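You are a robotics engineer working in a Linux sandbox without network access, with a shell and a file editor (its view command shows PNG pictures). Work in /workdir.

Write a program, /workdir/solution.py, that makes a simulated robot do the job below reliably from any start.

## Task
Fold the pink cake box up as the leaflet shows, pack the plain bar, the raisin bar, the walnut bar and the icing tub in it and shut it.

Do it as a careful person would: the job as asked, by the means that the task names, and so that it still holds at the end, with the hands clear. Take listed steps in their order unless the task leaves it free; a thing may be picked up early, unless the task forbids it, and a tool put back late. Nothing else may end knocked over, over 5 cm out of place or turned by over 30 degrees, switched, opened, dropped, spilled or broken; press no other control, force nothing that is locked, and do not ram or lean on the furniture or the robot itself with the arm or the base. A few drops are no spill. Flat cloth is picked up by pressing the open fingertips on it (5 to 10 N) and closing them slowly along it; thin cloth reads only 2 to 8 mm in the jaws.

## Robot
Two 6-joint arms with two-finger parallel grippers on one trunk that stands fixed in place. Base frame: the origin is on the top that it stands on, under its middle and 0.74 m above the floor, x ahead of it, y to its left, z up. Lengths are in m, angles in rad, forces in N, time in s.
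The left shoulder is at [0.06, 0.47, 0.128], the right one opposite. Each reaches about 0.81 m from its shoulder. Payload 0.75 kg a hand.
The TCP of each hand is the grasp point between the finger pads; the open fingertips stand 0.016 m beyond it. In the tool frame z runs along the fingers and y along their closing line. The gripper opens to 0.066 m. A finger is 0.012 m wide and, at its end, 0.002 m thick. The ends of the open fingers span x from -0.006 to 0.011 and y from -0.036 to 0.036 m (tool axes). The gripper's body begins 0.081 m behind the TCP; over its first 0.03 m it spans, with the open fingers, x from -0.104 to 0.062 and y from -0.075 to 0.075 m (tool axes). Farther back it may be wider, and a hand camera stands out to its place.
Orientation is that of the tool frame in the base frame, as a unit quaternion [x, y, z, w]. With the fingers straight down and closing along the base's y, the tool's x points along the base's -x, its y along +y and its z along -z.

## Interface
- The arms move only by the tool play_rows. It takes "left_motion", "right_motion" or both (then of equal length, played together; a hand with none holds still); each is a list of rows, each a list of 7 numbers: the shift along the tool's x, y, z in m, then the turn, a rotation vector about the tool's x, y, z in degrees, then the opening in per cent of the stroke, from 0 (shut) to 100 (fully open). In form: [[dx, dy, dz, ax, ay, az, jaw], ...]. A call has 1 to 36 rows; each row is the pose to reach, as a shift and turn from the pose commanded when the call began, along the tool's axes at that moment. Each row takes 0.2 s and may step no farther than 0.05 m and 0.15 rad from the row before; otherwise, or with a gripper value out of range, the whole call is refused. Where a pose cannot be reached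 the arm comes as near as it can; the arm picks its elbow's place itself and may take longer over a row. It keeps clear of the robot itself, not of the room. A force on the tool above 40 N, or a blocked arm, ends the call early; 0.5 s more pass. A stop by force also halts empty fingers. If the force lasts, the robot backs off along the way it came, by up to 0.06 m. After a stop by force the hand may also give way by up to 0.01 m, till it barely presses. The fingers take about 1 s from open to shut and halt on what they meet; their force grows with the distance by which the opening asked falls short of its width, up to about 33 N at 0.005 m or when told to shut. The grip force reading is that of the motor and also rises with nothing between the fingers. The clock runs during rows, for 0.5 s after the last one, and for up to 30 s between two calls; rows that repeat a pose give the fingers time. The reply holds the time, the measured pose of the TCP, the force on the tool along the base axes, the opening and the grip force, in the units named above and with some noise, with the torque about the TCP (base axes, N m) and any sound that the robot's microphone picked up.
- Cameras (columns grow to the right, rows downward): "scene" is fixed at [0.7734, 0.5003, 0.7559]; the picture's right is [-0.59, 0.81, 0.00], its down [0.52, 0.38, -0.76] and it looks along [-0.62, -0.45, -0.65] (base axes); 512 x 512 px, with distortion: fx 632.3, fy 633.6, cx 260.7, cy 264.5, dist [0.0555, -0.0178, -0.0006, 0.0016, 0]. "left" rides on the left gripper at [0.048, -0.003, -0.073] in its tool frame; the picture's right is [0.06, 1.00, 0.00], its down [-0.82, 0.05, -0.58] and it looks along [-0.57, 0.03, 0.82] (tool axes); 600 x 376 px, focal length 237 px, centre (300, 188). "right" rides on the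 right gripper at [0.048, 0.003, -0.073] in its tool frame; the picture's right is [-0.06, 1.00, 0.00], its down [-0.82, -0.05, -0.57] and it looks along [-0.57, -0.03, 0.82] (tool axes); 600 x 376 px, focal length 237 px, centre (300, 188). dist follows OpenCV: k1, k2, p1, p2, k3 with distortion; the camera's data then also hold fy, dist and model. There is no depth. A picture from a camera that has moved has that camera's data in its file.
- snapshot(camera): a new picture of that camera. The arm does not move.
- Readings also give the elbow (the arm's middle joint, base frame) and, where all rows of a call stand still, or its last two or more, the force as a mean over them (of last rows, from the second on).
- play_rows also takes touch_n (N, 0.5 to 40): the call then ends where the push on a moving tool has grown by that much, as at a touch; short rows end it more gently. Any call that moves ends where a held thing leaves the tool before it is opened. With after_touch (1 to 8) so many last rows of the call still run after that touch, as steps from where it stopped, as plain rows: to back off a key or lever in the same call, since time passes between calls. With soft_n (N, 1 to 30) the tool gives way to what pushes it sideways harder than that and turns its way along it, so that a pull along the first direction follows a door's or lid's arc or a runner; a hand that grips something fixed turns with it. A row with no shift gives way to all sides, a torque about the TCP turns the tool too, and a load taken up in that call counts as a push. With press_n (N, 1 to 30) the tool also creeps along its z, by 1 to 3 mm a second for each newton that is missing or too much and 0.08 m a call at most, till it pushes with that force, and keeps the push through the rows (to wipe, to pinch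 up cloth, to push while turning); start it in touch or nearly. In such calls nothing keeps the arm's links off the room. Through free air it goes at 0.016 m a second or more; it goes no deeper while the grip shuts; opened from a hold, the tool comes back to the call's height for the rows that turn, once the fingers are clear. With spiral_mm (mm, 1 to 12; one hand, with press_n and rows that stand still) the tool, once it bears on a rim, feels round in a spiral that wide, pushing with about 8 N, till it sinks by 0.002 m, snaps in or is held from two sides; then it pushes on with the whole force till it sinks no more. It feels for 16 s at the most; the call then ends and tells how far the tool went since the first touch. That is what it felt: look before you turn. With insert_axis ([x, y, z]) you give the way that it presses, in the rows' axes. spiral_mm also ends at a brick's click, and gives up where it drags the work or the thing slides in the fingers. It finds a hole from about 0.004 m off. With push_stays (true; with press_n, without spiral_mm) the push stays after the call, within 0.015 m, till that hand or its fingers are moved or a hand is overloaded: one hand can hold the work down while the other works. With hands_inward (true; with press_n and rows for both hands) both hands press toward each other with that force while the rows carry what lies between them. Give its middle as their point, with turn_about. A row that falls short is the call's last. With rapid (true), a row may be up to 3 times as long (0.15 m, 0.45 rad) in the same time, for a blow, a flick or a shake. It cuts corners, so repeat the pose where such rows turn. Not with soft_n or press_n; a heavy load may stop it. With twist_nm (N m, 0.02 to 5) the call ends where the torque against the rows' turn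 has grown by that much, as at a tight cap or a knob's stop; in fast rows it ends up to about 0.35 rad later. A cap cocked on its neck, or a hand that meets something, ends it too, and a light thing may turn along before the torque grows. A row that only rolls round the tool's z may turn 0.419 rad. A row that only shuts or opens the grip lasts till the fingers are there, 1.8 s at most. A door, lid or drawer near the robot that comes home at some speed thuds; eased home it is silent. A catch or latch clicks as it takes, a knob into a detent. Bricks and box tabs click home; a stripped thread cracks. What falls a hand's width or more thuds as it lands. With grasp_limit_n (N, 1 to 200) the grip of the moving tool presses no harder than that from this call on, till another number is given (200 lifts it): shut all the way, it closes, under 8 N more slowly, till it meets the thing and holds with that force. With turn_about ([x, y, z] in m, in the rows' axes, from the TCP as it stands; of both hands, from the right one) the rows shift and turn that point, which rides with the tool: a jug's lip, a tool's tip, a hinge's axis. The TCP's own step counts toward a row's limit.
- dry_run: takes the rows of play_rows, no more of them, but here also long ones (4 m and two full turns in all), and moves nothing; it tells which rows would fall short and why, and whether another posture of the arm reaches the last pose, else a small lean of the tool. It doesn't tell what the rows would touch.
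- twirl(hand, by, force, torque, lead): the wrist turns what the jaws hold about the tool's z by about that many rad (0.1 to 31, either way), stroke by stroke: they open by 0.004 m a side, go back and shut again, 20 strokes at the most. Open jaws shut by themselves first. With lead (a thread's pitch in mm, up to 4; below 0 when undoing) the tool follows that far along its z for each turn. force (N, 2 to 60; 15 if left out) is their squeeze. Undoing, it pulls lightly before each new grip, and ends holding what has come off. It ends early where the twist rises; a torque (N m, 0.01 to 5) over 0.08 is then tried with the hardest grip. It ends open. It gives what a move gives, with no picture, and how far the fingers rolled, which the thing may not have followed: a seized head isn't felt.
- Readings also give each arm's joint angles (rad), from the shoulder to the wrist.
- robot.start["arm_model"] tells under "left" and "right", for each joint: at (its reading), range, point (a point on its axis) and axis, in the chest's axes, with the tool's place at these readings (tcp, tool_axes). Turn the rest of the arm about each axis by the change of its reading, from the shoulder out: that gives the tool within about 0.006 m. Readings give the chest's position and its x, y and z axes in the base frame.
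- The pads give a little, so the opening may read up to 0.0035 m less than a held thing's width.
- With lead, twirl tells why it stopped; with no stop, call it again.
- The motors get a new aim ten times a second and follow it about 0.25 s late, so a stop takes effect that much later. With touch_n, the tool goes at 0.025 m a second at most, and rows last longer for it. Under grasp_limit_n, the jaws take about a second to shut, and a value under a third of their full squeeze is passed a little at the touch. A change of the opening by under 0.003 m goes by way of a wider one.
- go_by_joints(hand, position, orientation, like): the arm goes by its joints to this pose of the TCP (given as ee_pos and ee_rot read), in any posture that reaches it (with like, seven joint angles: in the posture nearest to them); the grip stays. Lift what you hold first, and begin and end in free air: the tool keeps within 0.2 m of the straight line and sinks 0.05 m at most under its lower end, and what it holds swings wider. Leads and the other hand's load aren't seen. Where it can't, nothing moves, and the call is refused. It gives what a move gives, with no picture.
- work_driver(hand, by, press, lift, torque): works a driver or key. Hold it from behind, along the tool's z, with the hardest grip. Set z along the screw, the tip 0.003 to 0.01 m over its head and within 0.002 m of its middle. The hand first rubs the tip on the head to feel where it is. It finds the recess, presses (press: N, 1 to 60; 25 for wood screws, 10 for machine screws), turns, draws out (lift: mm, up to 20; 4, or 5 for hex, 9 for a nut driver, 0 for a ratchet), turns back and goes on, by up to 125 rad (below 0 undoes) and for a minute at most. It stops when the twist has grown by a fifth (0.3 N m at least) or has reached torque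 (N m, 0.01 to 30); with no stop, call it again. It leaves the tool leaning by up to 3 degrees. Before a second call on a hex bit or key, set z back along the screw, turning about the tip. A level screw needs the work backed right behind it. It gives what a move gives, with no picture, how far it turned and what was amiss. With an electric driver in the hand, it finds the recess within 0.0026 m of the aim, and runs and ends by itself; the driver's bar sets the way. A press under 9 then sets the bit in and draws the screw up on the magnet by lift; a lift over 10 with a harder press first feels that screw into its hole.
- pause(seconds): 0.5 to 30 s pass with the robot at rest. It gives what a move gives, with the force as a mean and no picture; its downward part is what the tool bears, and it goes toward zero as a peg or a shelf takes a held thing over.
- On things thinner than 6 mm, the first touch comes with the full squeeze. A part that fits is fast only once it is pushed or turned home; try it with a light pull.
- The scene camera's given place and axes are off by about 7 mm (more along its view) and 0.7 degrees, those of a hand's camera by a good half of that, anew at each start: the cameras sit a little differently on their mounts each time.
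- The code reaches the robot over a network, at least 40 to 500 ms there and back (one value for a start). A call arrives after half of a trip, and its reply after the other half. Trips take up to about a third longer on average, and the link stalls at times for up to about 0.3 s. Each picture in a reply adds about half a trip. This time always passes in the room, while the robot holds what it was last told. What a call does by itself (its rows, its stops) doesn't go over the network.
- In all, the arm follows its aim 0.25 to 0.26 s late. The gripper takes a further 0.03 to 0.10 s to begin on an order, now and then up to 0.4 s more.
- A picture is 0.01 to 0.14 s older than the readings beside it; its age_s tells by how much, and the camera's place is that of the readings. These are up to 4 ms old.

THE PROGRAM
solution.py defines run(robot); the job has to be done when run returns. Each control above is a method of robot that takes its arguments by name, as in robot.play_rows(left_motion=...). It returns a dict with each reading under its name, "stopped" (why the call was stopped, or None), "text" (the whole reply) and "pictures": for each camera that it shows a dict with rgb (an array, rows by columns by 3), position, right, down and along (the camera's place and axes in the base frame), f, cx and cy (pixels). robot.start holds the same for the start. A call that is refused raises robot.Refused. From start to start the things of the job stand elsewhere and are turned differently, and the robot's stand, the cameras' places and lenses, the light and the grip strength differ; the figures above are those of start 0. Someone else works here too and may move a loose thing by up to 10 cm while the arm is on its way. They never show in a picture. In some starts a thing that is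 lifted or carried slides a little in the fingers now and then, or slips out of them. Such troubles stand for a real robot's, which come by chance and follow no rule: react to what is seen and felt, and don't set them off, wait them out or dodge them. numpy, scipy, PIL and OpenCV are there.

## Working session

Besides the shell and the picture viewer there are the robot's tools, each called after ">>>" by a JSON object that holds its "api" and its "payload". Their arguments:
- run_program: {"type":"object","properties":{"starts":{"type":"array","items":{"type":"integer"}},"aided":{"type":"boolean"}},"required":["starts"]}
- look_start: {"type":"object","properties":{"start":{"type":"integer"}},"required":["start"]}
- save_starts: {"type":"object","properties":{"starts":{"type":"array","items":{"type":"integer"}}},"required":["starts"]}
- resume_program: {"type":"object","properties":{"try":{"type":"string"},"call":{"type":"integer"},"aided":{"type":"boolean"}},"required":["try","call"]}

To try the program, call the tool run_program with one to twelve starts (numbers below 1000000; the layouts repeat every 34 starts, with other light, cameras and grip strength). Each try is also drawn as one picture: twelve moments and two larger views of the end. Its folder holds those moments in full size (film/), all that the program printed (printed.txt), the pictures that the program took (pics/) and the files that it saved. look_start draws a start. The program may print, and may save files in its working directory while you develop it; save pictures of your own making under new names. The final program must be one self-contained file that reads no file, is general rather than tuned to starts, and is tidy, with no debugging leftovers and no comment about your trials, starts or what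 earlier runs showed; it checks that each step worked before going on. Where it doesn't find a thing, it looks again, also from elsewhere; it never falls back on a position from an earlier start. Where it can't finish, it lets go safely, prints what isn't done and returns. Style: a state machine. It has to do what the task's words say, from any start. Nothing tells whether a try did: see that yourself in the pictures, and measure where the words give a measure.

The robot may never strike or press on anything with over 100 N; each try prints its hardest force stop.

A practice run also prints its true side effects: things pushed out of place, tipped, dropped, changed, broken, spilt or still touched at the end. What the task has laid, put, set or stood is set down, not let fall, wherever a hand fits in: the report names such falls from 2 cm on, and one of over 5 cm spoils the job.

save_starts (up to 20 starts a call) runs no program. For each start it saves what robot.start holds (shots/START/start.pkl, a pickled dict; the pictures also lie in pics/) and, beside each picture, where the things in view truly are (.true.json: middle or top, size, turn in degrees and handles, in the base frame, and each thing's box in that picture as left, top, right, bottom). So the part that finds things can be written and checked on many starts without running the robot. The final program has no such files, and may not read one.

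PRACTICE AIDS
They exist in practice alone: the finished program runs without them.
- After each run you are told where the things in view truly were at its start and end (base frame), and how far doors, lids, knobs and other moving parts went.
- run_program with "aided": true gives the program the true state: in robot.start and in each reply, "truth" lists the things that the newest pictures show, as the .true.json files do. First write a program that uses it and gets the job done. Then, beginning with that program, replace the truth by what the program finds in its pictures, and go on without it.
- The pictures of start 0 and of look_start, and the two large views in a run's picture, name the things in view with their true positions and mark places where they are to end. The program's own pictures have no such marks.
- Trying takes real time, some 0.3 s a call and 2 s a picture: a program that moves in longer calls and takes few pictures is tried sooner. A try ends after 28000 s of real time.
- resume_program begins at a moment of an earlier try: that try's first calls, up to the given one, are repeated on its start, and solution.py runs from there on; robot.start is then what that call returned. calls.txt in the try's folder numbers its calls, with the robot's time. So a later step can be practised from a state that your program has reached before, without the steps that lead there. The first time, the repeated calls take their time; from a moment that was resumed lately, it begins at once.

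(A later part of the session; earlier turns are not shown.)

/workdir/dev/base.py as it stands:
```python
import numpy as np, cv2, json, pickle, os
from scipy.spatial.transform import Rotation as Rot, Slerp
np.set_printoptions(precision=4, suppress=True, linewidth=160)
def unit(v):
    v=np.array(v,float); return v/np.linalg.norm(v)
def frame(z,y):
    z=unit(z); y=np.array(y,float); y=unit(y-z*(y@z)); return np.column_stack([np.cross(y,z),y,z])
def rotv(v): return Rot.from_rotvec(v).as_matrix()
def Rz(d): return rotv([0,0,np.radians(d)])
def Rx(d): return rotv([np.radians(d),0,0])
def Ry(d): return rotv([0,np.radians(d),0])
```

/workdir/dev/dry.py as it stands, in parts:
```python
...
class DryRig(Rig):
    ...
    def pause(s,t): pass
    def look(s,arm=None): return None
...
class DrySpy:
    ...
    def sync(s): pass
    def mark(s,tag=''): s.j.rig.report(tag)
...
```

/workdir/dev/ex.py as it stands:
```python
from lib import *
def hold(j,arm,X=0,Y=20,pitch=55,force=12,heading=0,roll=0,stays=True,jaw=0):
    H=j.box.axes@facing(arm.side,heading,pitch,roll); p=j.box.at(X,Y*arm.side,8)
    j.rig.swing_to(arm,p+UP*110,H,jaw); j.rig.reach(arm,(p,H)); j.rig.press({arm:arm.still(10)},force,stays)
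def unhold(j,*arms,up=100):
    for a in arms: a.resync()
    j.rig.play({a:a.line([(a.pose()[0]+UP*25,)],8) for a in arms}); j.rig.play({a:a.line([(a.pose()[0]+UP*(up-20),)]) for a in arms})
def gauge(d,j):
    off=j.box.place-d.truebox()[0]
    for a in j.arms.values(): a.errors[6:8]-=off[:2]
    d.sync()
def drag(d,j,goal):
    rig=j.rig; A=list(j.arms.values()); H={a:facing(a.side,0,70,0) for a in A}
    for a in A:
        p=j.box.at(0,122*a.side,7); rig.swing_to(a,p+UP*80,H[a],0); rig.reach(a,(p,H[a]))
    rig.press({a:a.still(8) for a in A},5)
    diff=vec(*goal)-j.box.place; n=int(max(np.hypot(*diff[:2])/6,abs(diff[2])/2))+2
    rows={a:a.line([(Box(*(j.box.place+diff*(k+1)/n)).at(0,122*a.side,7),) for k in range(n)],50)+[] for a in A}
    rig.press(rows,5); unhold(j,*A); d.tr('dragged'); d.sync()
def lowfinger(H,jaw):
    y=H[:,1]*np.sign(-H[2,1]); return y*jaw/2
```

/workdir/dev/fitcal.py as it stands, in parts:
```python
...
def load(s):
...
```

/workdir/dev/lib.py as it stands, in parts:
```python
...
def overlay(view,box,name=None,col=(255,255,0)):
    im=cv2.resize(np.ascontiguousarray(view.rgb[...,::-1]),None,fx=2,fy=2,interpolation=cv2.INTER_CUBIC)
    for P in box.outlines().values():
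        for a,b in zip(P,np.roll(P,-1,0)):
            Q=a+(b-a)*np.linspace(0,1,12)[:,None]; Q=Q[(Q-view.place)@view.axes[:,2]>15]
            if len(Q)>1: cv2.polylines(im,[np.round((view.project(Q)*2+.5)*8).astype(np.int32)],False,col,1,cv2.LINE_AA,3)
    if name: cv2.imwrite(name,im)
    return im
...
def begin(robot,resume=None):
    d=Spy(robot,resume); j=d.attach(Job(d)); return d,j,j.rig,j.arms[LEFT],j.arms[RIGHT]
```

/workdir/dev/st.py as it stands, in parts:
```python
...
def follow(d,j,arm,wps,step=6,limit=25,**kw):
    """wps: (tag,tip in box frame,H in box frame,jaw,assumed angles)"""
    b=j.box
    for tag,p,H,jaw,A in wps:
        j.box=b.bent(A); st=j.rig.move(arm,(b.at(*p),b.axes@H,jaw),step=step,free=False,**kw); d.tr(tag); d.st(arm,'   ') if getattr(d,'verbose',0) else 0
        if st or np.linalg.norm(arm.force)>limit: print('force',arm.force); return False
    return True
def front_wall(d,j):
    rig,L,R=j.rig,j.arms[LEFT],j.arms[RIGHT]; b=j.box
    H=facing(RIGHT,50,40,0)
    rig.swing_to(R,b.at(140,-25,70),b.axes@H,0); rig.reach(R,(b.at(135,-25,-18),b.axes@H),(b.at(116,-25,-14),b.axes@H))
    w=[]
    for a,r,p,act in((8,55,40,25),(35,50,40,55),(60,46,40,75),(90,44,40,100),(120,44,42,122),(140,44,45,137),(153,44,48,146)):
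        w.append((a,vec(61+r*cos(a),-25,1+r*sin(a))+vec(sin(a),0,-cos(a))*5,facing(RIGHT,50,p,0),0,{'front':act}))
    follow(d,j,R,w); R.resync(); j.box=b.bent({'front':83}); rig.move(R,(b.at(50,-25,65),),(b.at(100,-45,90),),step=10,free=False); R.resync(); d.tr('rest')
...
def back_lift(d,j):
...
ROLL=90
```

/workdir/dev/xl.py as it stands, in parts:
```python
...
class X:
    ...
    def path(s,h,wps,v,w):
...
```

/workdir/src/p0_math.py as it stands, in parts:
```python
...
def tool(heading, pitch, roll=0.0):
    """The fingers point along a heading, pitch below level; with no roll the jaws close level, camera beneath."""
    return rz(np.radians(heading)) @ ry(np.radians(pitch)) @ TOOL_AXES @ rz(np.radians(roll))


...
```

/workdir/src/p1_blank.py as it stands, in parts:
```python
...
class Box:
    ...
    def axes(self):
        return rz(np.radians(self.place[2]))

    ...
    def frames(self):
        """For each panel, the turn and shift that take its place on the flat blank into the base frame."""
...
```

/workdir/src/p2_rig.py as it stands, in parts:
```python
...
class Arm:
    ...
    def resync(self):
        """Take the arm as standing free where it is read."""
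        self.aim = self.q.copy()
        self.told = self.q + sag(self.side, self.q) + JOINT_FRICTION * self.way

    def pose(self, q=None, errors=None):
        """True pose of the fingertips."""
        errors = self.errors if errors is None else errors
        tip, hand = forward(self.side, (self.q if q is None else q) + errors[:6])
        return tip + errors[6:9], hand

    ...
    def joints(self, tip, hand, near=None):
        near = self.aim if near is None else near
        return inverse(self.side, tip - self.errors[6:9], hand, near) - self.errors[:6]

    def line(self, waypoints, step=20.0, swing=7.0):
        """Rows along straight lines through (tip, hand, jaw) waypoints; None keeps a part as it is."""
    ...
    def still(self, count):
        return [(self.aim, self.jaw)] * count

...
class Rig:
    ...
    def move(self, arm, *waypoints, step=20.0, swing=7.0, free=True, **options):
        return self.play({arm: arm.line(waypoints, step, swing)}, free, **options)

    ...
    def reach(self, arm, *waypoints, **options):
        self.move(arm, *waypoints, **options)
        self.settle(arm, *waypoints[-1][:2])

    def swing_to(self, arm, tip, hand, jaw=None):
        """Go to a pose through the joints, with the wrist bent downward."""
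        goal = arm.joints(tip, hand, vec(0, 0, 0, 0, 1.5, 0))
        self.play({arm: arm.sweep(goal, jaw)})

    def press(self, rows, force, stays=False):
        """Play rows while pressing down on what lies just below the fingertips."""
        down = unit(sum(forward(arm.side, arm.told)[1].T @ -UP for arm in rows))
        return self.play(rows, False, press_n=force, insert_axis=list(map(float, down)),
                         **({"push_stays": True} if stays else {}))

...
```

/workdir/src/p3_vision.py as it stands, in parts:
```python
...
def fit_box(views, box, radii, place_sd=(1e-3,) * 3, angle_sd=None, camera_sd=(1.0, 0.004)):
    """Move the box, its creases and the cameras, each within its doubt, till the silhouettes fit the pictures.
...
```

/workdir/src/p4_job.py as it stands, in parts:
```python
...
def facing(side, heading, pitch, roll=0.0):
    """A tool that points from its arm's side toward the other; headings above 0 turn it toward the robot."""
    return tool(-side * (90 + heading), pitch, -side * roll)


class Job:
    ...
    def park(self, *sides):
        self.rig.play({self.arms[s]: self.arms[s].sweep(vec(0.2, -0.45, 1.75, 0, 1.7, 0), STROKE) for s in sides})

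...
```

```bash
cd /workdir; ls v cal start0/pics; cat dev/model.py; cat dev/show.py; cat shots/18/pics/000_scene.true.json | head -c 2500
```

```text
cal:
fits.pkl
out.txt
tex.png

start0/pics:
000_left.json
000_left.png
000_right.json
000_right.png
000_scene.json
000_scene.png

v:
a.png
m0.png
m1.png
m2.png
r.png
s0.png
"""offline geometry: blank, grippers, clearances, drawing (mm in the box frame unless said)"""
from base import *
from kin import *
from scipy.spatial import ConvexHull,cKDTree
def mir(P): return [(x,-y) for x,y in P][::-1]
ear=[(63,93.5),(115.5,93.5),(113.5,125),(100.5,150),(66,150),(63,147)]
bear=[(-x-.5,y) if x>70 else (-x,y) for x,y in ear][::-1]
wing=[(-119.5,88),(-124.5,101),(-137.5,115),(-155,127.5),(-171,136),(-215,136),(-231.5,88)]
PAN={ # name: parent, pivot, axis, outline
 'floor':(None,None,None,[(-61,-96),(61,-96),(61,96),(-61,96)]),
 'fwall':('floor',(61,0),(0,-1),[(61,-93.5),(117,-93.5),(117,93.5),(61,93.5)]),
 'bwall':('floor',(-61,0),(0,1),[(-118,-93.5),(-61,-93.5),(-61,93.5),(-118,93.5)]),
 'lid':('bwall',(-118,0),(0,1),[(-238,-88),(-118,-88),(-118,88),(-238,88)]),
 'tuck':('lid',(-238,0),(0,1),[(-289,-70),(-285,-79.5),(-276,-83.5),(-238,-83.5),(-238,83.5),(-276,83.5),(-285,79.5),(-289,70)])}
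for n,s in(('R',1),('L',-1)):
    f=(lambda P:P) if s>0 else mir
    PAN[n+'fear']=('fwall',(0,s*93.5),(s,0),f(ear)); PAN[n+'bear']=('bwall',(0,s*93.5),(s,0),f(bear))
    PAN[n+'wing']=('lid',(0,s*88),(s,0),f(wing))
    PAN[n+'out']=('floor',(0,s*96),(s,0),f([(-61,96),(61,96),(61,153),(-61,153)]))
    PAN[n+'top']=(n+'out',(0,s*153),(s,0),f([(-59,153),(59,153),(59,157.7),(-59,157.7)]))
    PAN[n+'in']=(n+'top',(0,s*157.7),(s,0),f([(-57.5,157.7),(57.5,157.7),(55.5,213),(-55.5,213)]))
def poses(A):
    T={}
    for n,(par,pv,ax,P) in PAN.items():
        if par is None: T[n]=(np.eye(3),np.array([0,0,1.])); continue
        R0,t0=T[par]; Q=rotv(np.array([*ax,0.])*np.radians(A.get(n,0))); pv=np.array([*pv,0.])
        T[n]=(R0@Q,t0+R0@(pv-Q@pv))
    return T
def panels(A):
    T=poses(A); return {n:np.array([(*p,0.) for p in PAN[n][3]])@T[n][0].T+T[n][1] for n in PAN}
def boxp(x,y,z): return np.array([(a,b,c) for a in x for b in y for c in z],float)
def grip(w):
    """convex parts in the tool frame, origin at the fingertips"""
    P={}
    for n,s in(('f+',1),('f-',-1)):
        pts=[]
        for z,x0,x1,y0,y1 in((0,-4,7,0,1.5),(-20,-9.5,12.5,0.5,10),(-45,-16,19,2,19),(-72,-24,30,3,25),(-97,-18,22,3,24)):
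            pts+=[(x,s*(w/2+y),z) for x in(x0,x1) for y in(y0,y1)]
        P[n]=np.array(pts,float)
    P['rail']=boxp((-24,26),(-75,75),(-128,-95))
    P['cam']=boxp((26,62),(-12,12),(-113,-84))
    P['d405']=boxp((-115,-60),(-23,23),(-160,-106))
    P['mount']=boxp((-60,-20),(-15,15),(-150,-110))
    P['motor']=boxp((-32,32),(-30,30),(-235,-128))
    return P
def surf(P,step=4):
    h=ConvexHull(P); out=[P]
    for t in h.simplices:
        a,b,c=P[t]; n=int(max(np.linalg.norm(b-a),np.linalg.norm(c-a),np.linalg.norm(c-b))/step)+1
        u,v=np.meshgrid(np.arange(n+1)/n,np.arange(n+1)/n); m=u+v<=1
        out.append(a+u[m][:,None]*(b-a)+v[m][:,None]*(c-a))
    Q=np.vstack(out); return Q[np.unique(np.round(Q/(step*.7)),axis=0,return_index=True)[1]] if 0 else np.vstack([P,Q[np.unique(np.round(Q/(step*.7)),axis=0,return_index=True)[1]]])
_S={}
def gsurf(w):
    w=round(w)
    if w not in _S: _S[w]={n:surf(P,3 if n[0]=='f' else 7) for n,P in grip(w).items()}
    return _S[w]
def armparts(h,tip,R,w,c,B,dense=True):
    """tip (mm) and R in the box frame; c (m), B: box pose. -> parts in the box frame, joints"""
    G={n:P@R.T+tip for n,P in (gsurf(w) if dense else grip(w)).items()}
    Rw=B@R; q=ik(h,c+B@tip/1000-Rw[:,2]*.016,Rw)
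    if q is not None:
        _,_,e,wr,Rf,_=fk(h,q,True); e=B.T@(e-c)*1000; Rf=B.T@Rf
        P=boxp((0,315),(-28,28),(-22,22)); G['fore']=(surf(P,10) if dense else P)@Rf.T+e
    return G,q
def pansurf(A,names=None):
    out={}
    for n,P in panels(A).items():
        if names and n not in names: continue
        nn=unit(np.cross(P[1]-P[0],P[2]-P[0])); out[n]=surf(np.vstack([P+nn*.8,P-nn*.8]),3)
    return out
def gaps(G,H,lim=15):
    out={}
    for b,Q in H.items():
        t=cKDTree(Q)
        for a,P in G.items():
            d=t.query(P,distance_upper_bound=lim)[0].min()
            if d<lim: out[a+'/'+b]=round(d)
    return out
def polegap(G,c,B):
    P=np.vstack(list(G.values()))@B.T/1000+c; r=np.hypot(P[:,0],P[:,1])
    return round(1000*float(np.min(r-np.where(P[:,2]<0.1,0.05,0.018))))
def draw(A,hands,view,c=None,B=None,size=420,sc=1.0,mid=(0,0,60)):
    """view: (azimuth, elevation) of the eye in degrees"""
    az,el=np.radians(view); d=-np.array([np.cos(az)*np.cos(el),np.sin(az)*np.cos(el),np.sin(el)])
    r=unit(np.cross(d,[0,0,1.])) if abs(view[1])<89.9 else np.array([-np.sin(az),np.cos(az),0]); M=np.array([r,np.cross(d,r),d])
    im=np.full((size,size,3),235,np.uint8); Z=np.full((size,size),1e9)
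    yy,xx=np.mgrid[:size,:size]
    def face(P,col):
        Q=(P-mid)@M.T*sc+[size/2,size/2,0]; n=np.cross(Q[1]-Q[0],Q[2]-Q[0]); ln=np.linalg.norm(n)
        m=np.zeros((size,size),np.uint8); pts=np.round(Q[:,:2]*8).astype(np.int32)
        if ln<1e-9: return
        if abs(n[2])/ln<0.03: cv2.polylines(im,[pts],True,[int(v*.6) for v in col],2,8,3); return
        cv2.fillPoly(m,[pts],1,8,3)
        if len(P)>3: cv2.polylines(m,[pts],True,2,1,8,3)
        k=m>0; z=Q[0,2]-(n[0]*(xx[k]-Q[0,0])+n[1]*(yy[k]-Q[0,1]))/n[2]; z=np.clip(z,Q[:,2].min(),Q[:,2].max()); ok=z<Z[k]
        iy,ix=yy[k][ok],xx[k][ok]; Z[iy,ix]=z[ok]
        sh=0.55+0.45*abs(n@unit([.3,.5,.8]))/ln
        im[iy,ix]=(np.array(col)*sh)[None]*np.where(m[iy,ix]==2,.5,1)[:,None]
    for n,P in (A.items() if isinstance(next(iter(A.values()),0),np.ndarray) else panels(A).items()): face(P,(190,170,255))
    for G,col in zip(hands,((230,140,80),(80,190,80),(60,160,230))):
        for n,P in G.items():
            for t in ConvexHull(P).simplices: face(P[t],col)
    return im
def tool(yaw,pitch,roll=0):
    """fingers point along heading yaw, pitch degrees below level; roll 0: jaws close level, active camera below"""
    return Rz(yaw)@Ry(pitch)@TOOL@Rz(roll)
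#!/usr/bin/env python3
"""show.py out cols scale files..."""
import sys,cv2,numpy as np,os
out,cols,sc=sys.argv[1],int(sys.argv[2]),float(sys.argv[3])
ims=[]
for f in sys.argv[4:]:
    crop=None
    if ':' in f: f,c=f.split(':'); crop=list(map(int,c.split(',')))
    im=cv2.imread(f)
    if crop: im=im[crop[1]:crop[3],crop[0]:crop[2]]
    im=cv2.resize(im,None,fx=sc,fy=sc,interpolation=cv2.INTER_CUBIC if sc>1 else cv2.INTER_AREA)
    cv2.putText(im,os.path.basename(f)[:-4],(3,14),0,0.5,(0,255,255),1); ims.append(im)
rows=[]
for k in range(0,len(ims),cols):
    r=ims[k:k+cols];H=max(i.shape[0] for i in r)
    rows.append(np.hstack([np.pad(i,((0,H-i.shape[0]),(0,0),(0,0))) for i in r]))
W=max(r.shape[1] for r in rows)
cv2.imwrite('/workdir/v/'+out+'.png',np.vstack([np.pad(r,((0,0),(0,W-r.shape[1]),(0,0))) for r in rows]))
{"time_s": 0.0, "things": [{"name": "pink cake box", "centre": [0.25, -0.026, 0.001], "size": [0.191, 0.122, 0.002], "yaw": 84.0, "tilt": 0, "foot_top_z": [0.0, 0.002], "box": [194, 302, 301, 378]}, {"name": "plain bar", "centre": [0.277, 0.312, 0.02], "size": [0.075, 0.04, 0.02], "yaw": 93.0, "tilt": 0, "foot_top_z": [0.01, 0.03], "box": [340, 253, 371, 279]}, {"name": "pink cake box inside", "top": [0.246, -0.026, 0.002], "size": [0.152, 0.096], "yaw": 84.0}, {"name": "raisin bar", "centre": [0.205, 0.324, 0.02], "size": [0.075, 0.04, 0.02], "yaw": 85.0, "tilt": 0, "foot_top_z": [0.01, 0.03], "box": [320, 240, 352, 264]}, {"name": "walnut bar", "centre": [0.133, 0.312, 0.02], "size": [0.075, 0.04, 0.02], "yaw": 94.0, "tilt": 0, "foot_top_z": [0.01, 0.03], "box": [296, 231, 325, 254]}, {"name": "icing tub", "centre": [0.064, 0.317, 0.021], "size": [0.046, 0.046, 0.021], "yaw": 90.0, "tilt": 0, "foot_top_z": [0.01, 0.031], "box": [284, 223, 301, 237]}, {"name":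 "small cutting board", "centre": [0.172, 0.317, 0.005], "size": [0.18, 0.28, 0.01], "yaw": 90.0, "tilt": 0, "foot_top_z": [0.0, 0.01], "box": [261, 217, 390, 294]}, {"name": "pink cake box right inner wall", "centre": [0.268, 0.158, 0.001], "handles": [[0.27, 0.179, 0.001]], "moves": "turns", "axis": [0.99, -0.1, 0.0], "pivot": [0.266, 0.13, 0.001], "now": 0.0, "shut_open": [90.0, 0.0], "box": [285, 283, 338, 320]}, {"name": "pink cake box right wall top", "centre": [0.265, 0.128, 0.001], "moves": "turns", "axis": [0.99, -0.1, 0.0], "pivot": [0.265, 0.126, 0.001], "now": 0.0, "shut_open": [90.0, 0.0], "box": [284, 292, 320, 319]}, {"name": "pink cake box left inner wall", "centre": [0.231, -0.211, 0.001], "handles": [[0.229, -0.231, 0.001]], "moves": "turns", "axis": [-0.99, 0.1, 0.0], "pivot": [0.234, -0.183, 0.001], "now": 0.0, "shut_open": [90.0, 0.0], "box": [144, 356, 200, 410]}, {"name": "pink cake box left front ear", "centre": [0.325, -0.155, 0.001], "handles": [[0.319, -0.177, 0.001]], "moves": "turns", "axis": [-0.99, 0.1, 0.0], "pivot": [0.33, -0.128, 0.001], "now": -0.0, "shut_open": [90.0, 0.0], "box": [206, 378, 246, 407]}, {"name": "pink cake box right outer wall", "centre": [0.262, 0.097, 0.001], "moves": "turns", "axis": [0.99, -0.1, 0.0], "pivot": [0.259, 0.069, 0.001], "now": 0.0, "shut_open": [90.0, 0.0], "box": [265, 292, 321, 333]}, {"name": "pink cake box left wall top", "centre": [0.234, -0.181, 0.001], "moves": "turns", "axis": [-0.99, 0.1, 0.0], "pivot": [0.234, -0.178, 0.0
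```

View /workdir/start0/pics/000_scene.png

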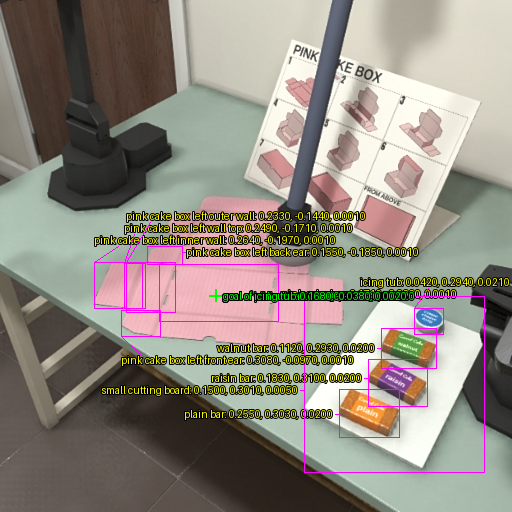

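```bash
cd /workdir; sed -i 's/^ROLL=90/ROLL=-90/' dev/st.py; cat > solution.py <<'E'
import sys; sys.path.insert(0,'/workdir/dev')
from st import *
def run(robot):
    d,j,rig,L,R=begin(robot,('018_start18',48)); d.sync()
    hold(j,L,-15,45,45,16); d.st(L,'hold'); d.mark('held')
    front_wall(d,j); j.park(RIGHT); d.sync(); d.mark('front')
    back_lift(d,j); rig.look(); d.mark('back')
    R.resync(); b=j.box; H=R.pose()[1]
    rig.move(R,(R.pose()[0]+vec(-15,-25,10),),step=6); d.tr('released'); rig.look(); d.mark('rel')
E
```

```text
(no output)
```

>>> {"api": "resume_program", "payload": {"try": "018_start18", "call": 48, "aided": true}}

```text
start 18: the program ran to its end; ended at 164 s after 33 calls; force stops 0; side effects: cake box is still touched; picture: runs/019_start18/film.png
truly, at the start (base frame, m): pink cake box middle [0.25, -0.026, 0.001], turned 84.0 degrees; plain bar middle [0.277, 0.312, 0.02], turned 93.0 degrees; pink cake box inside top [0.246, -0.026, 0.002], turned 84.0 degrees; raisin bar middle [0.205, 0.324, 0.02], turned 85.0 degrees; walnut bar middle [0.133, 0.312, 0.02], turned 94.0 degrees; icing tub middle [0.064, 0.317, 0.021], turned 90.0 degrees; small cutting board middle [0.172, 0.317, 0.005], turned 90.0 degrees; pink cake box right inner wall middle [0.268, 0.158, 0.001], turned to 0.0 degrees (shut 90.0, open 0.0); pink cake box right wall top middle [0.265, 0.128, 0.001], turned to 0.0 degrees (shut 90.0, open 0.0); pink cake box left inner wall middle [0.231, -0.211, 0.001], turned to 0.0 degrees (shut 90.0, open 0.0); pink cake box left front ear middle [0.325, -0.155, 0.001], turned to -0.0 degrees (shut 90.0, open 0.0); pink cake box right outer wall middle [0.262, 0.097, 0.001], turned to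 0.0 degrees (shut 90.0, open 0.0); pink cake box left wall top middle [0.234, -0.181, 0.001], turned to 0.0 degrees (shut 90.0, open 0.0); pink cake box right front ear middle [0.349, 0.085, 0.001], turned to -0.0 degrees (shut 90.0, open 0.0); pink cake box right back ear middle [0.174, 0.102, 0.001], turned to 0.0 degrees (shut 90.0, open 0.0); pink cake box left outer wall middle [0.237, -0.15, 0.001], turned to 0.0 degrees (shut 90.0, open 0.0)
truly, at the end (base frame, m): pink cake box middle [0.282, -0.088, 0.001], turned 87.0 degrees; plain bar middle [0.277, 0.312, 0.02], turned 93.0 degrees; pink cake box inside top [0.278, -0.088, 0.002], turned 87.0 degrees; raisin bar middle [0.205, 0.324, 0.02], turned 85.0 degrees; walnut bar middle [0.133, 0.312, 0.02], turned 94.0 degrees; icing tub middle [0.064, 0.317, 0.021], turned 90.0 degrees; pink cake box right outer wall middle [0.288, 0.036, 0.001], turned to 0.0 degrees (shut 90.0, open 0.0); pink cake box front wall middle [0.353, -0.092, 0.027], turned to 69.7 degrees (shut 90.0, open 0.0); pink cake box back wall middle [0.192, -0.084, 0.001], turned to 0.0 degrees (shut 90.0, open 0.0); pink cake box right wall top middle [0.29, 0.067, 0.001], turned to 0.5 degrees (shut 90.0, open 0.0); pink cake box right back ear middle [0.2, 0.037, 0.001], turned to 0.0 degrees (shut 90.0, open 0.0); pink cake box right front ear middle [0.359, 0.028, 0.026], turned to -1.2 degrees (shut 90.0, open 0.0); pink cake box right inner wall middle [0.292, 0.097, 0.001], turned to -0.0 degrees (shut 90.0, open 0.0); pink cake box lid middle [0.104, -0.079, 0.001], turned to -0.0 degrees (shut 90.0, open 0.0); pink cake box left outer wall middle [0.276, -0.212, 0.001], turned to 0.0 degrees (shut 90.0, open 0.0); pink cake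 box right lid wing middle [0.108, 0.03, 0.001], turned to 0.0 degrees (shut 90.0, open 0.0)
truly, parts that move: pink cake box right inner wall turns from 90 (shut) to 0 (open) degrees: 0 at the start, 0 to 0 on the way, -0 at the end; pink cake box right wall top turns from 90 (shut) to 0 (open) degrees: 0 at the start, 0 to 0.5 on the way, 0.5 at the end; pink cake box left inner wall turns from 90 (shut) to 0 (open) degrees: 0 at the start, 0 to 0 on the way, -0 at the end; pink cake box left front ear turns from 90 (shut) to 0 (open) degrees: -0 at the start, -1.2 to -0 on the way, -1.2 at the end; pink cake box right outer wall turns from 90 (shut) to 0 (open) degrees: 0 at the start, 0 to 0 on the way, 0 at the end; pink cake box left wall top turns from 90 (shut) to 0 (open) degrees: 0 at the start, 0 to 0.4 on the way, 0.4 at the end; pink cake box right front ear turns from 90 (shut) to 0 (open) degrees: -0 at the start, -1.2 to -0 on the way, -1.2 at the end; pink cake box right back ear turns from 90 (shut) to 0 (open) degrees: 0 at the start, 0 to 0 on the way, 0 at the end
[54] hold l tip[-10.1  39.2   6.3] F[-0.5  1.  16.2] w0
MARK 54 held
[59] 8 box[283. -88.  -2.] front=16
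[59]     r tip[116.2 -26.1   1.2] F[ 1.7 -0.3 -3.8] w0
[60] 35 box[282. -88.  -3.] front=38
[60]     r tip[105.1 -27.   24.3] F[ 6.5  1.  -3.9] w0
[61] 60 box[282. -88.  -3.] front=59
[61]     r tip[ 90.3 -26.9  38.7] F[ 6.8  2.7 -2.7] w0
[62] 90 box[282. -88.  -3.] front=84
[62]     r tip[ 67.5 -26.1  46.2] F[ 6.8  2.5 -1. ] w0
[63] 120 box[282. -88.  -3.] front=112
[63]     r tip[ 44.3 -25.3  43.3] F[ 5.9  3.  -1.7] w0
[64] 140 box[282. -88.  -3.] front=128
[64]     r tip[ 31.6 -25.1  36.2] F[ 6.3  3.5 -1. ] w0
[65] 153 box[282. -88.  -3.] front=138
[65]     r tip[ 26.1 -24.5  31.8] F[7.3 2.9 0.9] w0
[66] rest box[282. -88.  -3.] front=70
MARK 67 front
[70] down r tip[-201.4 -104.5   12. ] F[0.3 0.4 5.3] w66
[71] in -0.9 z-0.1/-0.4 r tip[-195.1 -102.    12.2] F[-1.9 -4.1  0. ] w66
[71]  box[282. -88.  -3.] front=70
[72] 2 box[282. -88.  -3.] front=70
[72]     r tip[-191.6  -99.7   18.3] F[-0.1 -0.3 -2.6] w66
[73] 5 box[282. -88.  -3.] front=70
[73]     r tip[-191.3 -100.7   30.3] F[-0.2  0.4 -2.9] w66
[74] 10 box[282. -88.  -3.] front=70
[74]     r tip[-187.7 -100.5   49.5] F[ 0.3  0.8 -2.4] w66
[75] 18 box[282. -88.  -3.] front=70
[75]     r tip[-177.3 -101.    84. ] F[-0.3 -0.1 -1.7] w66
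[76] 28 box[282. -88.  -3.] front=70
[76]     r tip[-158.9 -102.5  120.7] F[ 0.2  0.1 -2.2] w66
[77] 38 box[282. -88.  -3.] front=70
[77]     r tip[-132.2 -104.7  148.9] F[-0.4  0.6  0. ] w66
[78] 48 box[282. -88.  -3.] front=70
[78]     r tip[-102.  -104.7  170.7] F[-1.   2.7 -0.4] w66
MARK 79 back
[80] released box[282. -88.  -3.] front=70
MARK 81 rel
```

```bash
cd /workdir; python3 - <<'E'
import sys; sys.path.insert(0,'dev')
from lib import *
st=pickle.load(open('runs/017_start18/state36.pkl','rb')); print(st['box'][0], st['T']['pink cake box'])
for k,a in st['arms'].items(): print(k,a['errors']*[1000,1000,1000,1000,1000,1000,1,1,1,1,1,1,1000,1000,1000])
E
python3 dev/show.py a 2 1.5 runs/019_start18/079_scene.png runs/019_start18/081_scene.png; cat runs/019_start18/calls.txt | tail -15 | cut -c1-200
```

```text
[250. -26.  -6.] {'name': 'pink cake box', 'centre': [0.25, -0.026, 0.001], 'size': [0.191, 0.122, 0.002], 'yaw': 84.0, 'tilt': 0, 'foot_top_z': [0.0, 0.002], 'n': 36}
-1 [ -14.5   -3.8    0.9   46.   -17.9 -107.4   -2.8   -2.    -4.    -2.9   -1.6    3.2    2.2    0.6   -0.5]
1 [ -7.2  -2.9 -11.3  48.1 -32.3  39.2  -5.5   3.6  -6.2  -3.9   2.6   5.    6.7   0.3  -0.6]
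67 138.1 s play_rows
68 142.0 s play_rows
69 143.6 s play_rows
70 146.2 s play_rows
71 149.7 s play_rows
72 150.7 s play_rows
73 151.8 s play_rows
74 153.2 s play_rows
75 155.1 s play_rows
76 157.2 s play_rows
77 159.2 s play_rows
78 161.2 s play_rows
79 161.4 s snapshot
80 163.3 s play_rows
81 163.4 s snapshot
```

View /workdir/v/a.png

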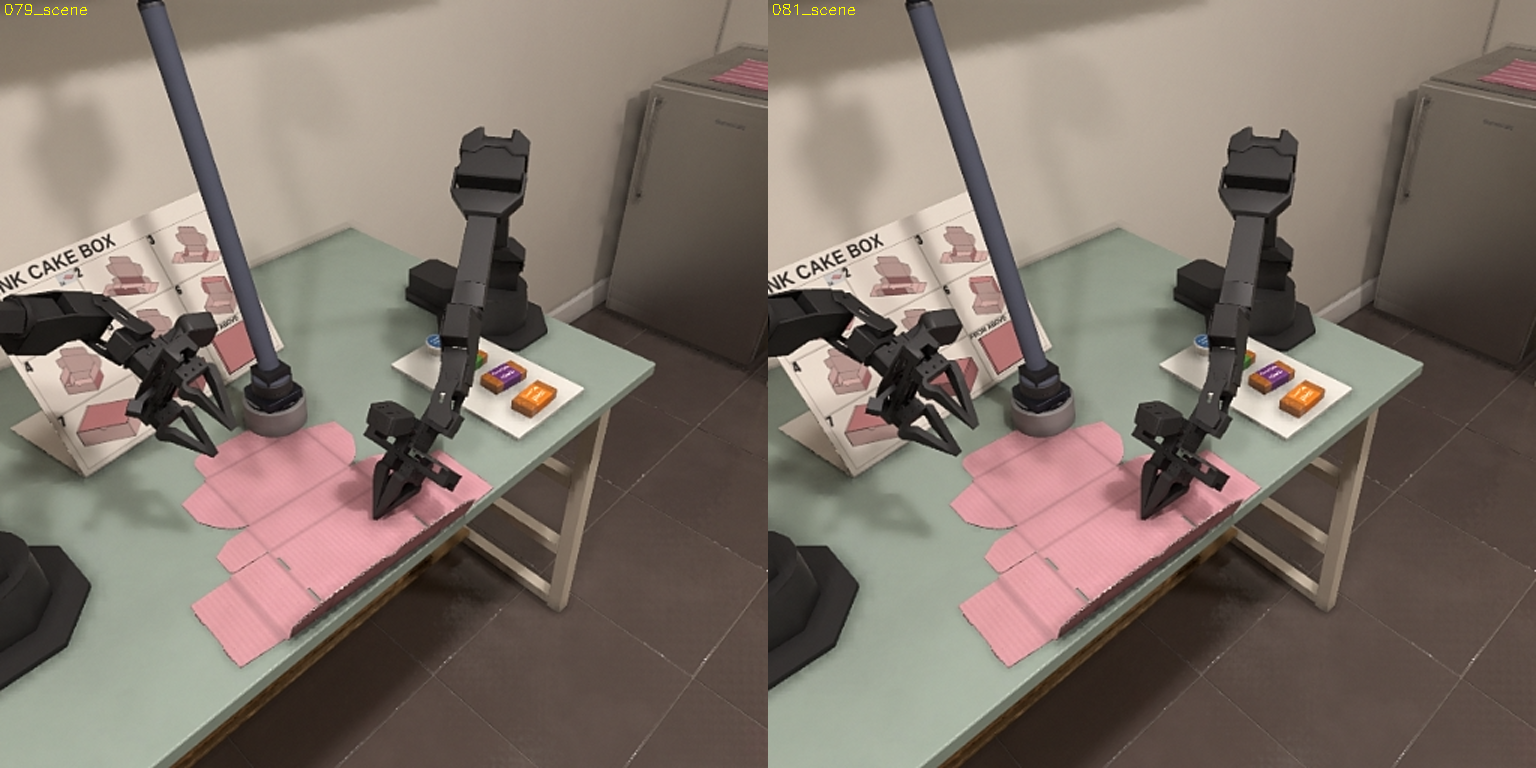

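```bash
cd /workdir; ls runs/017_start18 | head -30; grep -n gauge runs/017_start18/*.py; cat > solution.py <<'E'
import sys; sys.path.insert(0,'/workdir/dev')
from st import *
def run(robot):
    d,j,rig,L,R=begin(robot,('019_start18',67)); d.sync(); b=j.box
    H=b.axes@tool(19,68,-90); off=lowfinger(H,66); u=b.axes@vec(cos(19),sin(19),0); e=b.at(-223,-112,0)
    rig.swing_to(R,e-u*7+UP*90-off,H,66); v=rig.look(R); overlay(v,b,'o1.png')
    f,_,s=fit_box([v],b,(12,8,6,4,3,3),place_sd=(8,8,3),camera_sd=(1,.004)); print('fit',f.place-b.place,s)
    rig.reach(R,(e-u*7+UP*4-off,H)); rig.press({R:R.still(10)},2); d.st(R,'down')
    v=rig.look(R); overlay(v,b,'o2.png')
    for dep in (0,3,6,9,12):
        rig.press({R:R.line([(e+u*dep+UP*4-off,H)],0.8)},2); p=R.pose()[0]+off; d.st(R,f'in {dep}: {(p-e)@u:.1f} z{p[2]:.1f}'); d.tr()
    v=rig.look(R); overlay(v,b,'o3.png'); d.mark('in')
    R.aim=R.joints(R.pose(R.aim)[0]*[1,1,0]+UP*R.pose()[0][2],H)
    w=[]
    for t in (2,5,10,18,28,38,48):
        A={'back':t,'lid':.62*t,('wing',-1):.2*t}; ax,sh=Box(0,0,0,A).frames()['wing',-1]
        p=ax@vec(-223+9,-112+3,-1)+sh; Hb=tool(19,68-max(0,t-10)*.9,ROLL)
        w.append((t,p-lowfinger(Hb,66),Hb,66,A))
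    follow(d,j,R,w); rig.look(); d.mark('back')
E
```

```text
002_scene.png
004_right.png
006_right.png
008_right.png
010_right.png
012_right.png
014_right.png
016_right.png
018_right.png
021_left.png
023_left.png
025_left.png
027_left.png
029_left.png
031_left.png
033_left.png
035_left.png
047_scene.png
calls.txt
film
film.png
log.pkl
pics
printed.txt
solution.py
state36.pkl
state47.pkl
7:    gauge(d,j); d.mark('surveyed')
```

>>> {"api": "resume_program", "payload": {"try": "019_start18", "call": 67, "aided": true}}

```text
start 18: the program ran to its end; ended at 170 s after 22 calls; force stops 0; side effects: cake box is still touched; picture: runs/020_start18/film.png
truly, at the start (base frame, m): pink cake box middle [0.25, -0.026, 0.001], turned 84.0 degrees; plain bar middle [0.277, 0.312, 0.02], turned 93.0 degrees; pink cake box inside top [0.246, -0.026, 0.002], turned 84.0 degrees; raisin bar middle [0.205, 0.324, 0.02], turned 85.0 degrees; walnut bar middle [0.133, 0.312, 0.02], turned 94.0 degrees; icing tub middle [0.064, 0.317, 0.021], turned 90.0 degrees; small cutting board middle [0.172, 0.317, 0.005], turned 90.0 degrees; pink cake box right inner wall middle [0.268, 0.158, 0.001], turned to 0.0 degrees (shut 90.0, open 0.0); pink cake box right wall top middle [0.265, 0.128, 0.001], turned to 0.0 degrees (shut 90.0, open 0.0); pink cake box left inner wall middle [0.231, -0.211, 0.001], turned to 0.0 degrees (shut 90.0, open 0.0); pink cake box left front ear middle [0.325, -0.155, 0.001], turned to -0.0 degrees (shut 90.0, open 0.0); pink cake box right outer wall middle [0.262, 0.097, 0.001], turned to 0.0 degrees (shut 90.0, open 0.0); pink cake box left wall top middle [0.234, -0.181, 0.001], turned to 0.0 degrees (shut 90.0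, open 0.0); pink cake box right front ear middle [0.349, 0.085, 0.001], turned to -0.0 degrees (shut 90.0, open 0.0); pink cake box right back ear middle [0.174, 0.102, 0.001], turned to 0.0 degrees (shut 90.0, open 0.0); pink cake box left outer wall middle [0.237, -0.15, 0.001], turned to 0.0 degrees (shut 90.0, open 0.0)
truly, at the end (base frame, m): pink cake box middle [0.285, -0.087, 0.001], turned 89.0 degrees; plain bar middle [0.277, 0.312, 0.02], turned 93.0 degrees; pink cake box inside top [0.281, -0.087, 0.002], turned 89.0 degrees; raisin bar middle [0.205, 0.324, 0.02], turned 85.0 degrees; walnut bar middle [0.133, 0.312, 0.02], turned 94.0 degrees; icing tub middle [0.064, 0.317, 0.021], turned 90.0 degrees; pink cake box right outer wall middle [0.288, 0.037, 0.001], turned to 0.0 degrees (shut 90.0, open 0.0); pink cake box front wall middle [0.356, -0.089, 0.027], turned to 69.7 degrees (shut 90.0, open 0.0); pink cake box back wall middle [0.195, -0.085, 0.001], turned to 0.0 degrees (shut 90.0, open 0.0); pink cake box right wall top middle [0.289, 0.068, 0.001], turned to 0.5 degrees (shut 90.0, open 0.0); pink cake box right back ear middle [0.2, 0.036, 0.001], turned to 0.0 degrees (shut 90.0, open 0.0); pink cake box right front ear middle [0.359, 0.032, 0.026], turned to -1.2 degrees (shut 90.0, open 0.0); pink cake box right inner wall middle [0.29, 0.099, 0.001], turned to -0.0 degrees (shut 90.0, open 0.0); pink cake box left back ear middle [0.194, -0.205, 0.001], turned to 0.0 degrees (shut 90.0, open 0.0); pink cake box lid middle [0.107, -0.082, 0.001], turned to -0.0 degrees (shut 90.0, open 0.0); pink cake box left outer wall middle [0.282, -0.211, 0.001], turned to 0.3 degrees (shut 90.0, open 0.0)
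truly, parts that move: pink cake box right inner wall turns from 90 (shut) to 0 (open) degrees: 0 at the start, 0 to 0 on the way, -0 at the end; pink cake box right wall top turns from 90 (shut) to 0 (open) degrees: 0 at the start, 0 to 0.5 on the way, 0.5 at the end; pink cake box left inner wall turns from 90 (shut) to 0 (open) degrees: 0 at the start, 0 to 0 on the way, -0 at the end; pink cake box left front ear turns from 90 (shut) to 0 (open) degrees: -0 at the start, -1.2 to -0 on the way, -1.2 at the end; pink cake box right outer wall turns from 90 (shut) to 0 (open) degrees: 0 at the start, 0 to 0 on the way, 0 at the end; pink cake box left wall top turns from 90 (shut) to 0 (open) degrees: 0 at the start, 0 to 0.4 on the way, 0.4 at the end; pink cake box right front ear turns from 90 (shut) to 0 (open) degrees: -0 at the start, -1.2 to -0 on the way, -1.2 at the end; pink cake box right back ear turns from 90 (shut) to 0 (open) degrees: 0 at the start, 0 to 0 on the way, 0 at the end
fit [-0.3  1.3  0. ] 82.48354135763228
[74] down r tip[-202.2  -96.4   18.8] F[0.2 0.4 0.4] w66
[76] in 0: -0.8 z-0.5 r tip[-195.2 -101.2   11.9] F[-0.8  1.   1.2] w66
[76]  box[282. -88.  -3.] front=70
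[77] in 3: -0.8 z-0.5 r tip[-195.2 -101.2   11.9] F[-3.  -3.2  8.5] w66
[77]  box[282. -88.  -3.] front=70
[78] in 6: -0.1 z-1.1 r tip[-194.4 -101.5   11.2] F[-3.7 -2.6  1.6] w66
[78]  box[282. -88.  -3.] front=70
[79] in 9: 1.2 z-1.2 r tip[-193.7  -99.3   11.2] F[-4.3 -3.7  5.4] w66
[79]  box[283. -88.  -2.] front=70
[80] in 12: 3.2 z-1.0 r tip[-192.4  -97.2   11.4] F[-5.2 -5.1  4.9] w66
[80]  box[285. -87.  -2.] front=70
MARK 81 in
[82] 2 box[285. -87.  -1.] front=70
[82]     r tip[-187.8  -98.7   15.2] F[ 0.2 -0.2 -3.7] w66
[83] 5 box[285. -87.  -1.] front=70
[83]     r tip[-185.9  -98.6   27.7] F[-0.7  0.8 -3.3] w66
[84] 10 box[285. -87.  -1.] front=70
[84]     r tip[-181.8  -98.1   45.1] F[ 0.4  0.2 -2.2] w66
[85] 18 box[285. -87.  -1.] front=70
[85]     r tip[-171.4  -98.8   78.2] F[-0.   0.3 -2. ] w66
[86] 28 box[285. -87.  -1.] front=70
[86]     r tip[-153.7 -100.5  113.4] F[ 1.   0.9 -2.1] w66
[87] 38 box[285. -87.  -1.] front=70
[87]     r tip[-128.9 -102.6  141. ] F[-0.5  4.2 -0.7] w66
[88] 48 box[285. -87.  -1.] front=70
[88]     r tip[-100.1 -104.   161.2] F[-0.4  2.7 -0.2] w66
MARK 89 back
```

```bash
cd /workdir; cat > solution.py <<'E'
import sys; sys.path.insert(0,'/workdir/dev')
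from st import *
def run(robot):
    d,j,rig,L,R=begin(robot,('018_start18',48)); d.sync(); b=j.box
    H=b.axes@facing(LEFT,0,60,0)
    rig.swing_to(L,b.at(106,35,80),H,0); rig.reach(L,(b.at(106,35,6),H))
    for z in (0,-3,-6,-9,-12,-15):
        rig.move(L,(b.at(106+z*0.2,35,z),),step=2,free=False); rig.look(); d.tr(z); d.st(L)
    d.mark('seesaw')
E
```

```text
(no output)
```

>>> {"api": "resume_program", "payload": {"try": "018_start18", "call": 48, "aided": true}}

```text
start 18: the program ran to its end; ended at 116 s after 17 calls; force stops 0; side effects: cake box front is still touched; cake box flap is still touched; picture: runs/021_start18/film.png
truly, at the start (base frame, m): pink cake box middle [0.25, -0.026, 0.001], turned 84.0 degrees; plain bar middle [0.277, 0.312, 0.02], turned 93.0 degrees; pink cake box inside top [0.246, -0.026, 0.002], turned 84.0 degrees; raisin bar middle [0.205, 0.324, 0.02], turned 85.0 degrees; walnut bar middle [0.133, 0.312, 0.02], turned 94.0 degrees; icing tub middle [0.064, 0.317, 0.021], turned 90.0 degrees; small cutting board middle [0.172, 0.317, 0.005], turned 90.0 degrees; pink cake box right inner wall middle [0.268, 0.158, 0.001], turned to 0.0 degrees (shut 90.0, open 0.0); pink cake box right wall top middle [0.265, 0.128, 0.001], turned to 0.0 degrees (shut 90.0, open 0.0); pink cake box left inner wall middle [0.231, -0.211, 0.001], turned to 0.0 degrees (shut 90.0, open 0.0); pink cake box left front ear middle [0.325, -0.155, 0.001], turned to -0.0 degrees (shut 90.0, open 0.0); pink cake box right outer wall middle [0.262, 0.097, 0.001], turned to 0.0 degrees (shut 90.0, open 0.0); pink cake box left wall top middle [0.234, -0.181, 0.001], turned to 0.0 degrees (shut 90.0, open 0.0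); pink cake box right front ear middle [0.349, 0.085, 0.001], turned to -0.0 degrees (shut 90.0, open 0.0); pink cake box right back ear middle [0.174, 0.102, 0.001], turned to 0.0 degrees (shut 90.0, open 0.0); pink cake box left outer wall middle [0.237, -0.15, 0.001], turned to 0.0 degrees (shut 90.0, open 0.0)
truly, at the end (base frame, m): pink cake box middle [0.285, -0.087, 0.014], turned 88.0 degrees; plain bar middle [0.277, 0.312, 0.02], turned 93.0 degrees; pink cake box inside top [0.281, -0.087, 0.016], turned 88.0 degrees; raisin bar middle [0.205, 0.324, 0.02], turned 85.0 degrees; walnut bar middle [0.133, 0.312, 0.02], turned 94.0 degrees; icing tub middle [0.064, 0.317, 0.021], turned 90.0 degrees; pink cake box front wall middle [0.372, -0.091, -0.006], turned to -11.7 degrees (shut 90.0, open 0.0); pink cake box right front ear middle [0.375, 0.03, -0.007], turned to 0.0 degrees (shut 90.0, open 0.0); pink cake box right outer wall middle [0.289, 0.037, 0.012], turned to 0.0 degrees (shut 90.0, open 0.0); pink cake box right wall top middle [0.29, 0.068, 0.012], turned to 0.5 degrees (shut 90.0, open 0.0); pink cake box left front ear middle [0.366, -0.211, -0.004], turned to 0.0 degrees (shut 90.0, open 0.0); pink cake box right inner wall middle [0.292, 0.098, 0.012], turned to -0.0 degrees (shut 90.0, open 0.0); pink cake box back wall middle [0.197, -0.084, 0.026], turned to -5.4 degrees (shut 90.0, open 0.0); pink cake box left outer wall middle [0.281, -0.212, 0.016], turned to -0.0 degrees (shut 90.0, open 0.0); pink cake box right back ear middle [0.202, 0.036, 0.024], turned to 0.1 degrees (shut 90.0, open 0.0); pink cake box left wall top middle [0.28, -0.242, 0.016], turned to 0.4 degrees (shut 90.0, open 0.0)
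truly, parts that move: pink cake box right inner wall turns from 90 (shut) to 0 (open) degrees: 0 at the start, 0 to 0 on the way, -0 at the end; pink cake box right wall top turns from 90 (shut) to 0 (open) degrees: 0 at the start, 0 to 0.5 on the way, 0.5 at the end; pink cake box left inner wall turns from 90 (shut) to 0 (open) degrees: 0 at the start, 0 to 0 on the way, -0 at the end; pink cake box left front ear turns from 90 (shut) to 0 (open) degrees: -0 at the start, -0 to -0 on the way, 0 at the end; pink cake box right outer wall turns from 90 (shut) to 0 (open) degrees: 0 at the start, 0 to 0 on the way, 0 at the end; pink cake box left wall top turns from 90 (shut) to 0 (open) degrees: 0 at the start, 0 to 0.4 on the way, 0.4 at the end; pink cake box right front ear turns from 90 (shut) to 0 (open) degrees: -0 at the start, -0 to -0 on the way, 0 at the end; pink cake box right back ear turns from 90 (shut) to 0 (open) degrees: 0 at the start, 0 to 0.1 on the way, 0.1 at the end
[55] 0 box[284. -87.  -2.] 
[55]  l tip[105.8  33.5   3.9] F[-0.5  0.5  0.8] w0
[57] -3 box[283. -87.  -2.] tilt0 z2 front=-4
[57]  l tip[105.9  33.8   1.8] F[ 0.9 -0.9  2.2] w0
[59] -6 box[284. -87.  -2.] tilt3 z6 front=-4
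[59]  l tip[105.6  34.5  -0.7] F[ 0.5 -1.5  3.1] w0
[61] -9 box[284. -87.  -2.] tilt6 z9 back=-2 front=-6
[61]  l tip[104.8  33.9  -3.2] F[ 0.5 -0.2  3.6] w0
[63] -12 box[285. -87.  -2.] tilt8 z12 back=-4 front=-10
[63]  l tip[104.2  34.2  -7.2] F[-0.2  0.6  3.9] w0
[65] -15 box[285. -87.  -2.] tilt9 z14 back=-5 front=-12
[65]  l tip[104.4  34.4  -9.5] F[0.6 1.2 4.6] w0
MARK 65 seesaw
```

```bash
cd /workdir; python3 dev/show.py a 2 3 runs/021_start18/055_scene.png:80,220,360,460 runs/021_start18/065_scene.png:80,220,360,460; python3 - <<'E'
import pickle
st=pickle.load(open('runs/021_start18/state65.pkl','rb'))
for k,t in st['T'].items(): print(k,t.get('centre'),t.get('now'),t['n'])
E
```

```text
pink cake box [0.285, -0.087, 0.014] None 65
plain bar [0.277, 0.312, 0.02] None 65
inside None None 65
raisin bar [0.205, 0.324, 0.02] None 65
walnut bar [0.133, 0.312, 0.02] None 65
icing tub [0.064, 0.317, 0.021] None 65
small cutting board [0.172, 0.317, 0.005] None 48
right inner wall [0.292, 0.098, 0.012] -0.0 65
right wall top [0.29, 0.068, 0.012] 0.5 65
left inner wall [0.277, -0.273, 0.001] -0.0 48
left front ear [0.366, -0.211, -0.004] 0.0 65
right outer wall [0.289, 0.037, 0.012] 0.0 65
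left wall top [0.28, -0.242, 0.016] 0.4 65
right front ear [0.375, 0.03, -0.007] 0.0 65
right back ear [0.202, 0.036, 0.024] 0.1 65
left outer wall [0.281, -0.212, 0.016] -0.0 65
left back ear [0.191, -0.204, 0.001] 0.0 48
back wall [0.196, -0.084, 0.026] -5.4 65
front wall [0.372, -0.091, -0.006] -11.7 65
left lid wing [0.1, -0.189, 0.001] 0.0 48
lid [0.073, -0.009, 0.001] 0.0 40
tuck flap [-0.012, 0.0, 0.001] -0.0 14
right lid wing [0.081, 0.1, 0.001] 0.0 33
```

View /workdir/v/a.png

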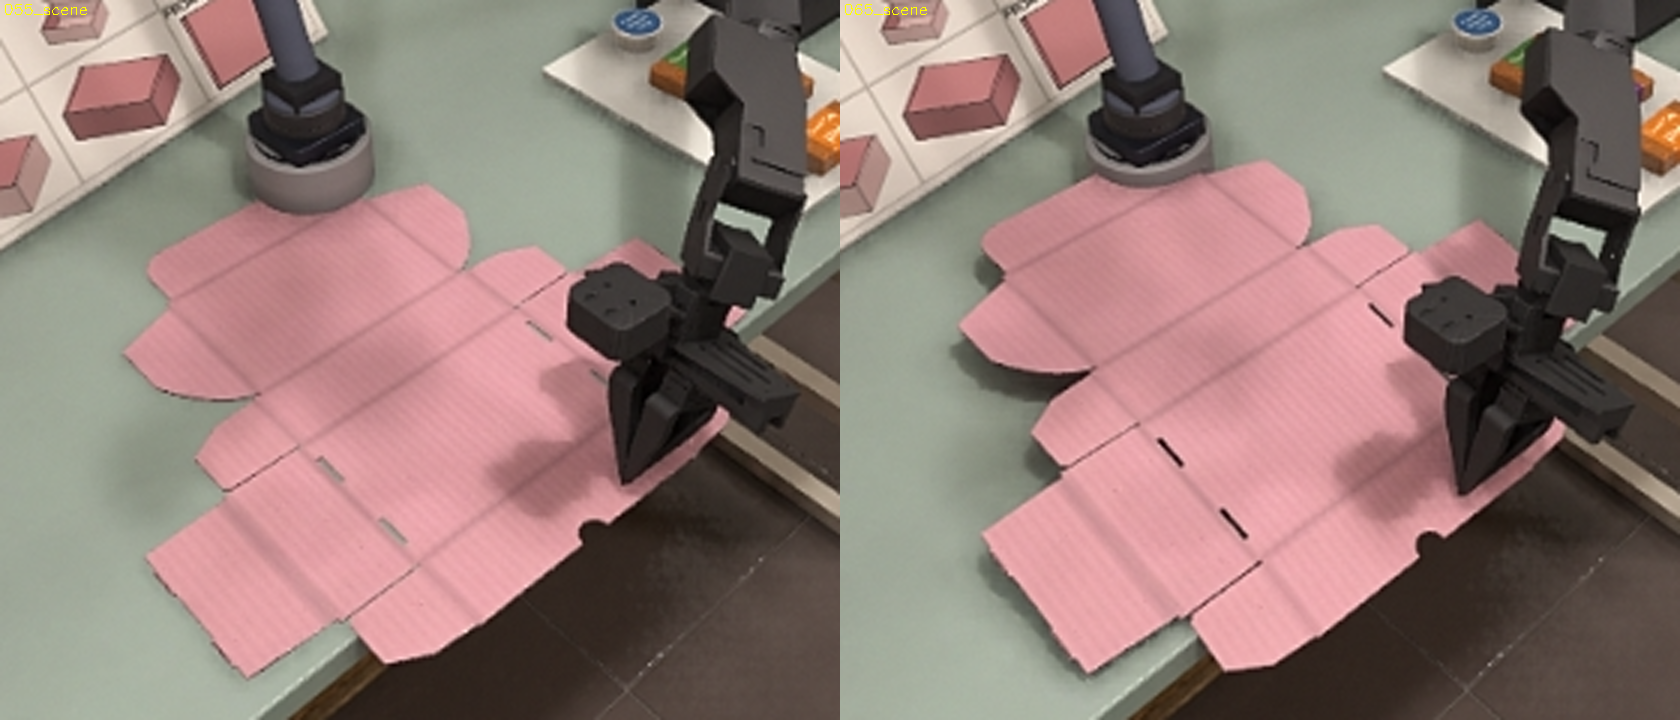

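```bash
cd /workdir; cat > solution.py <<'E'
import sys; sys.path.insert(0,'/workdir/dev')
from st import *
def run(robot):
    d,j,rig,L,R=begin(robot,('019_start18',54)); b=j.box
    H=facing(RIGHT,50,40,0)
    rig.swing_to(R,b.at(140,-25,70),b.axes@H,0); rig.reach(R,(b.at(135,-25,-18),b.axes@H),(b.at(116,-25,-14),b.axes@H))
    def P(a,r=44): return b.at(*(vec(61+r*cos(a),-25,1+r*sin(a))+vec(sin(a),0,-cos(a))*5))
    def go(a0,a1):
        n=int(abs(a1-a0)/10)+1
        rig.move(R,*[(P(a,44+max(0,30-a)/3),) for a in np.linspace(a0,a1,n+1)[1:]],step=9,free=False)
    go(0,100); d.tr('100'); d.st(R); go(100,20); d.tr('rest quick')
    go(20,100); d.tr('100'); go(100,20); d.tr('rest quick2')
    go(20,100); d.tr('100'); d.st(R); rig.pause(5); d.st(R); go(100,20); d.tr('rest 5s')
    go(20,100); d.tr('100'); d.st(R); rig.pause(30); d.st(R);go(100,20); d.tr('rest 30s')
    go(20,125); d.tr('125'); go(125,20); d.tr('rest quick')
    go(20,125); d.tr('125'); rig.pause(20); go(125,20); d.tr('rest 20s')
E
```

```text
(no output)
```

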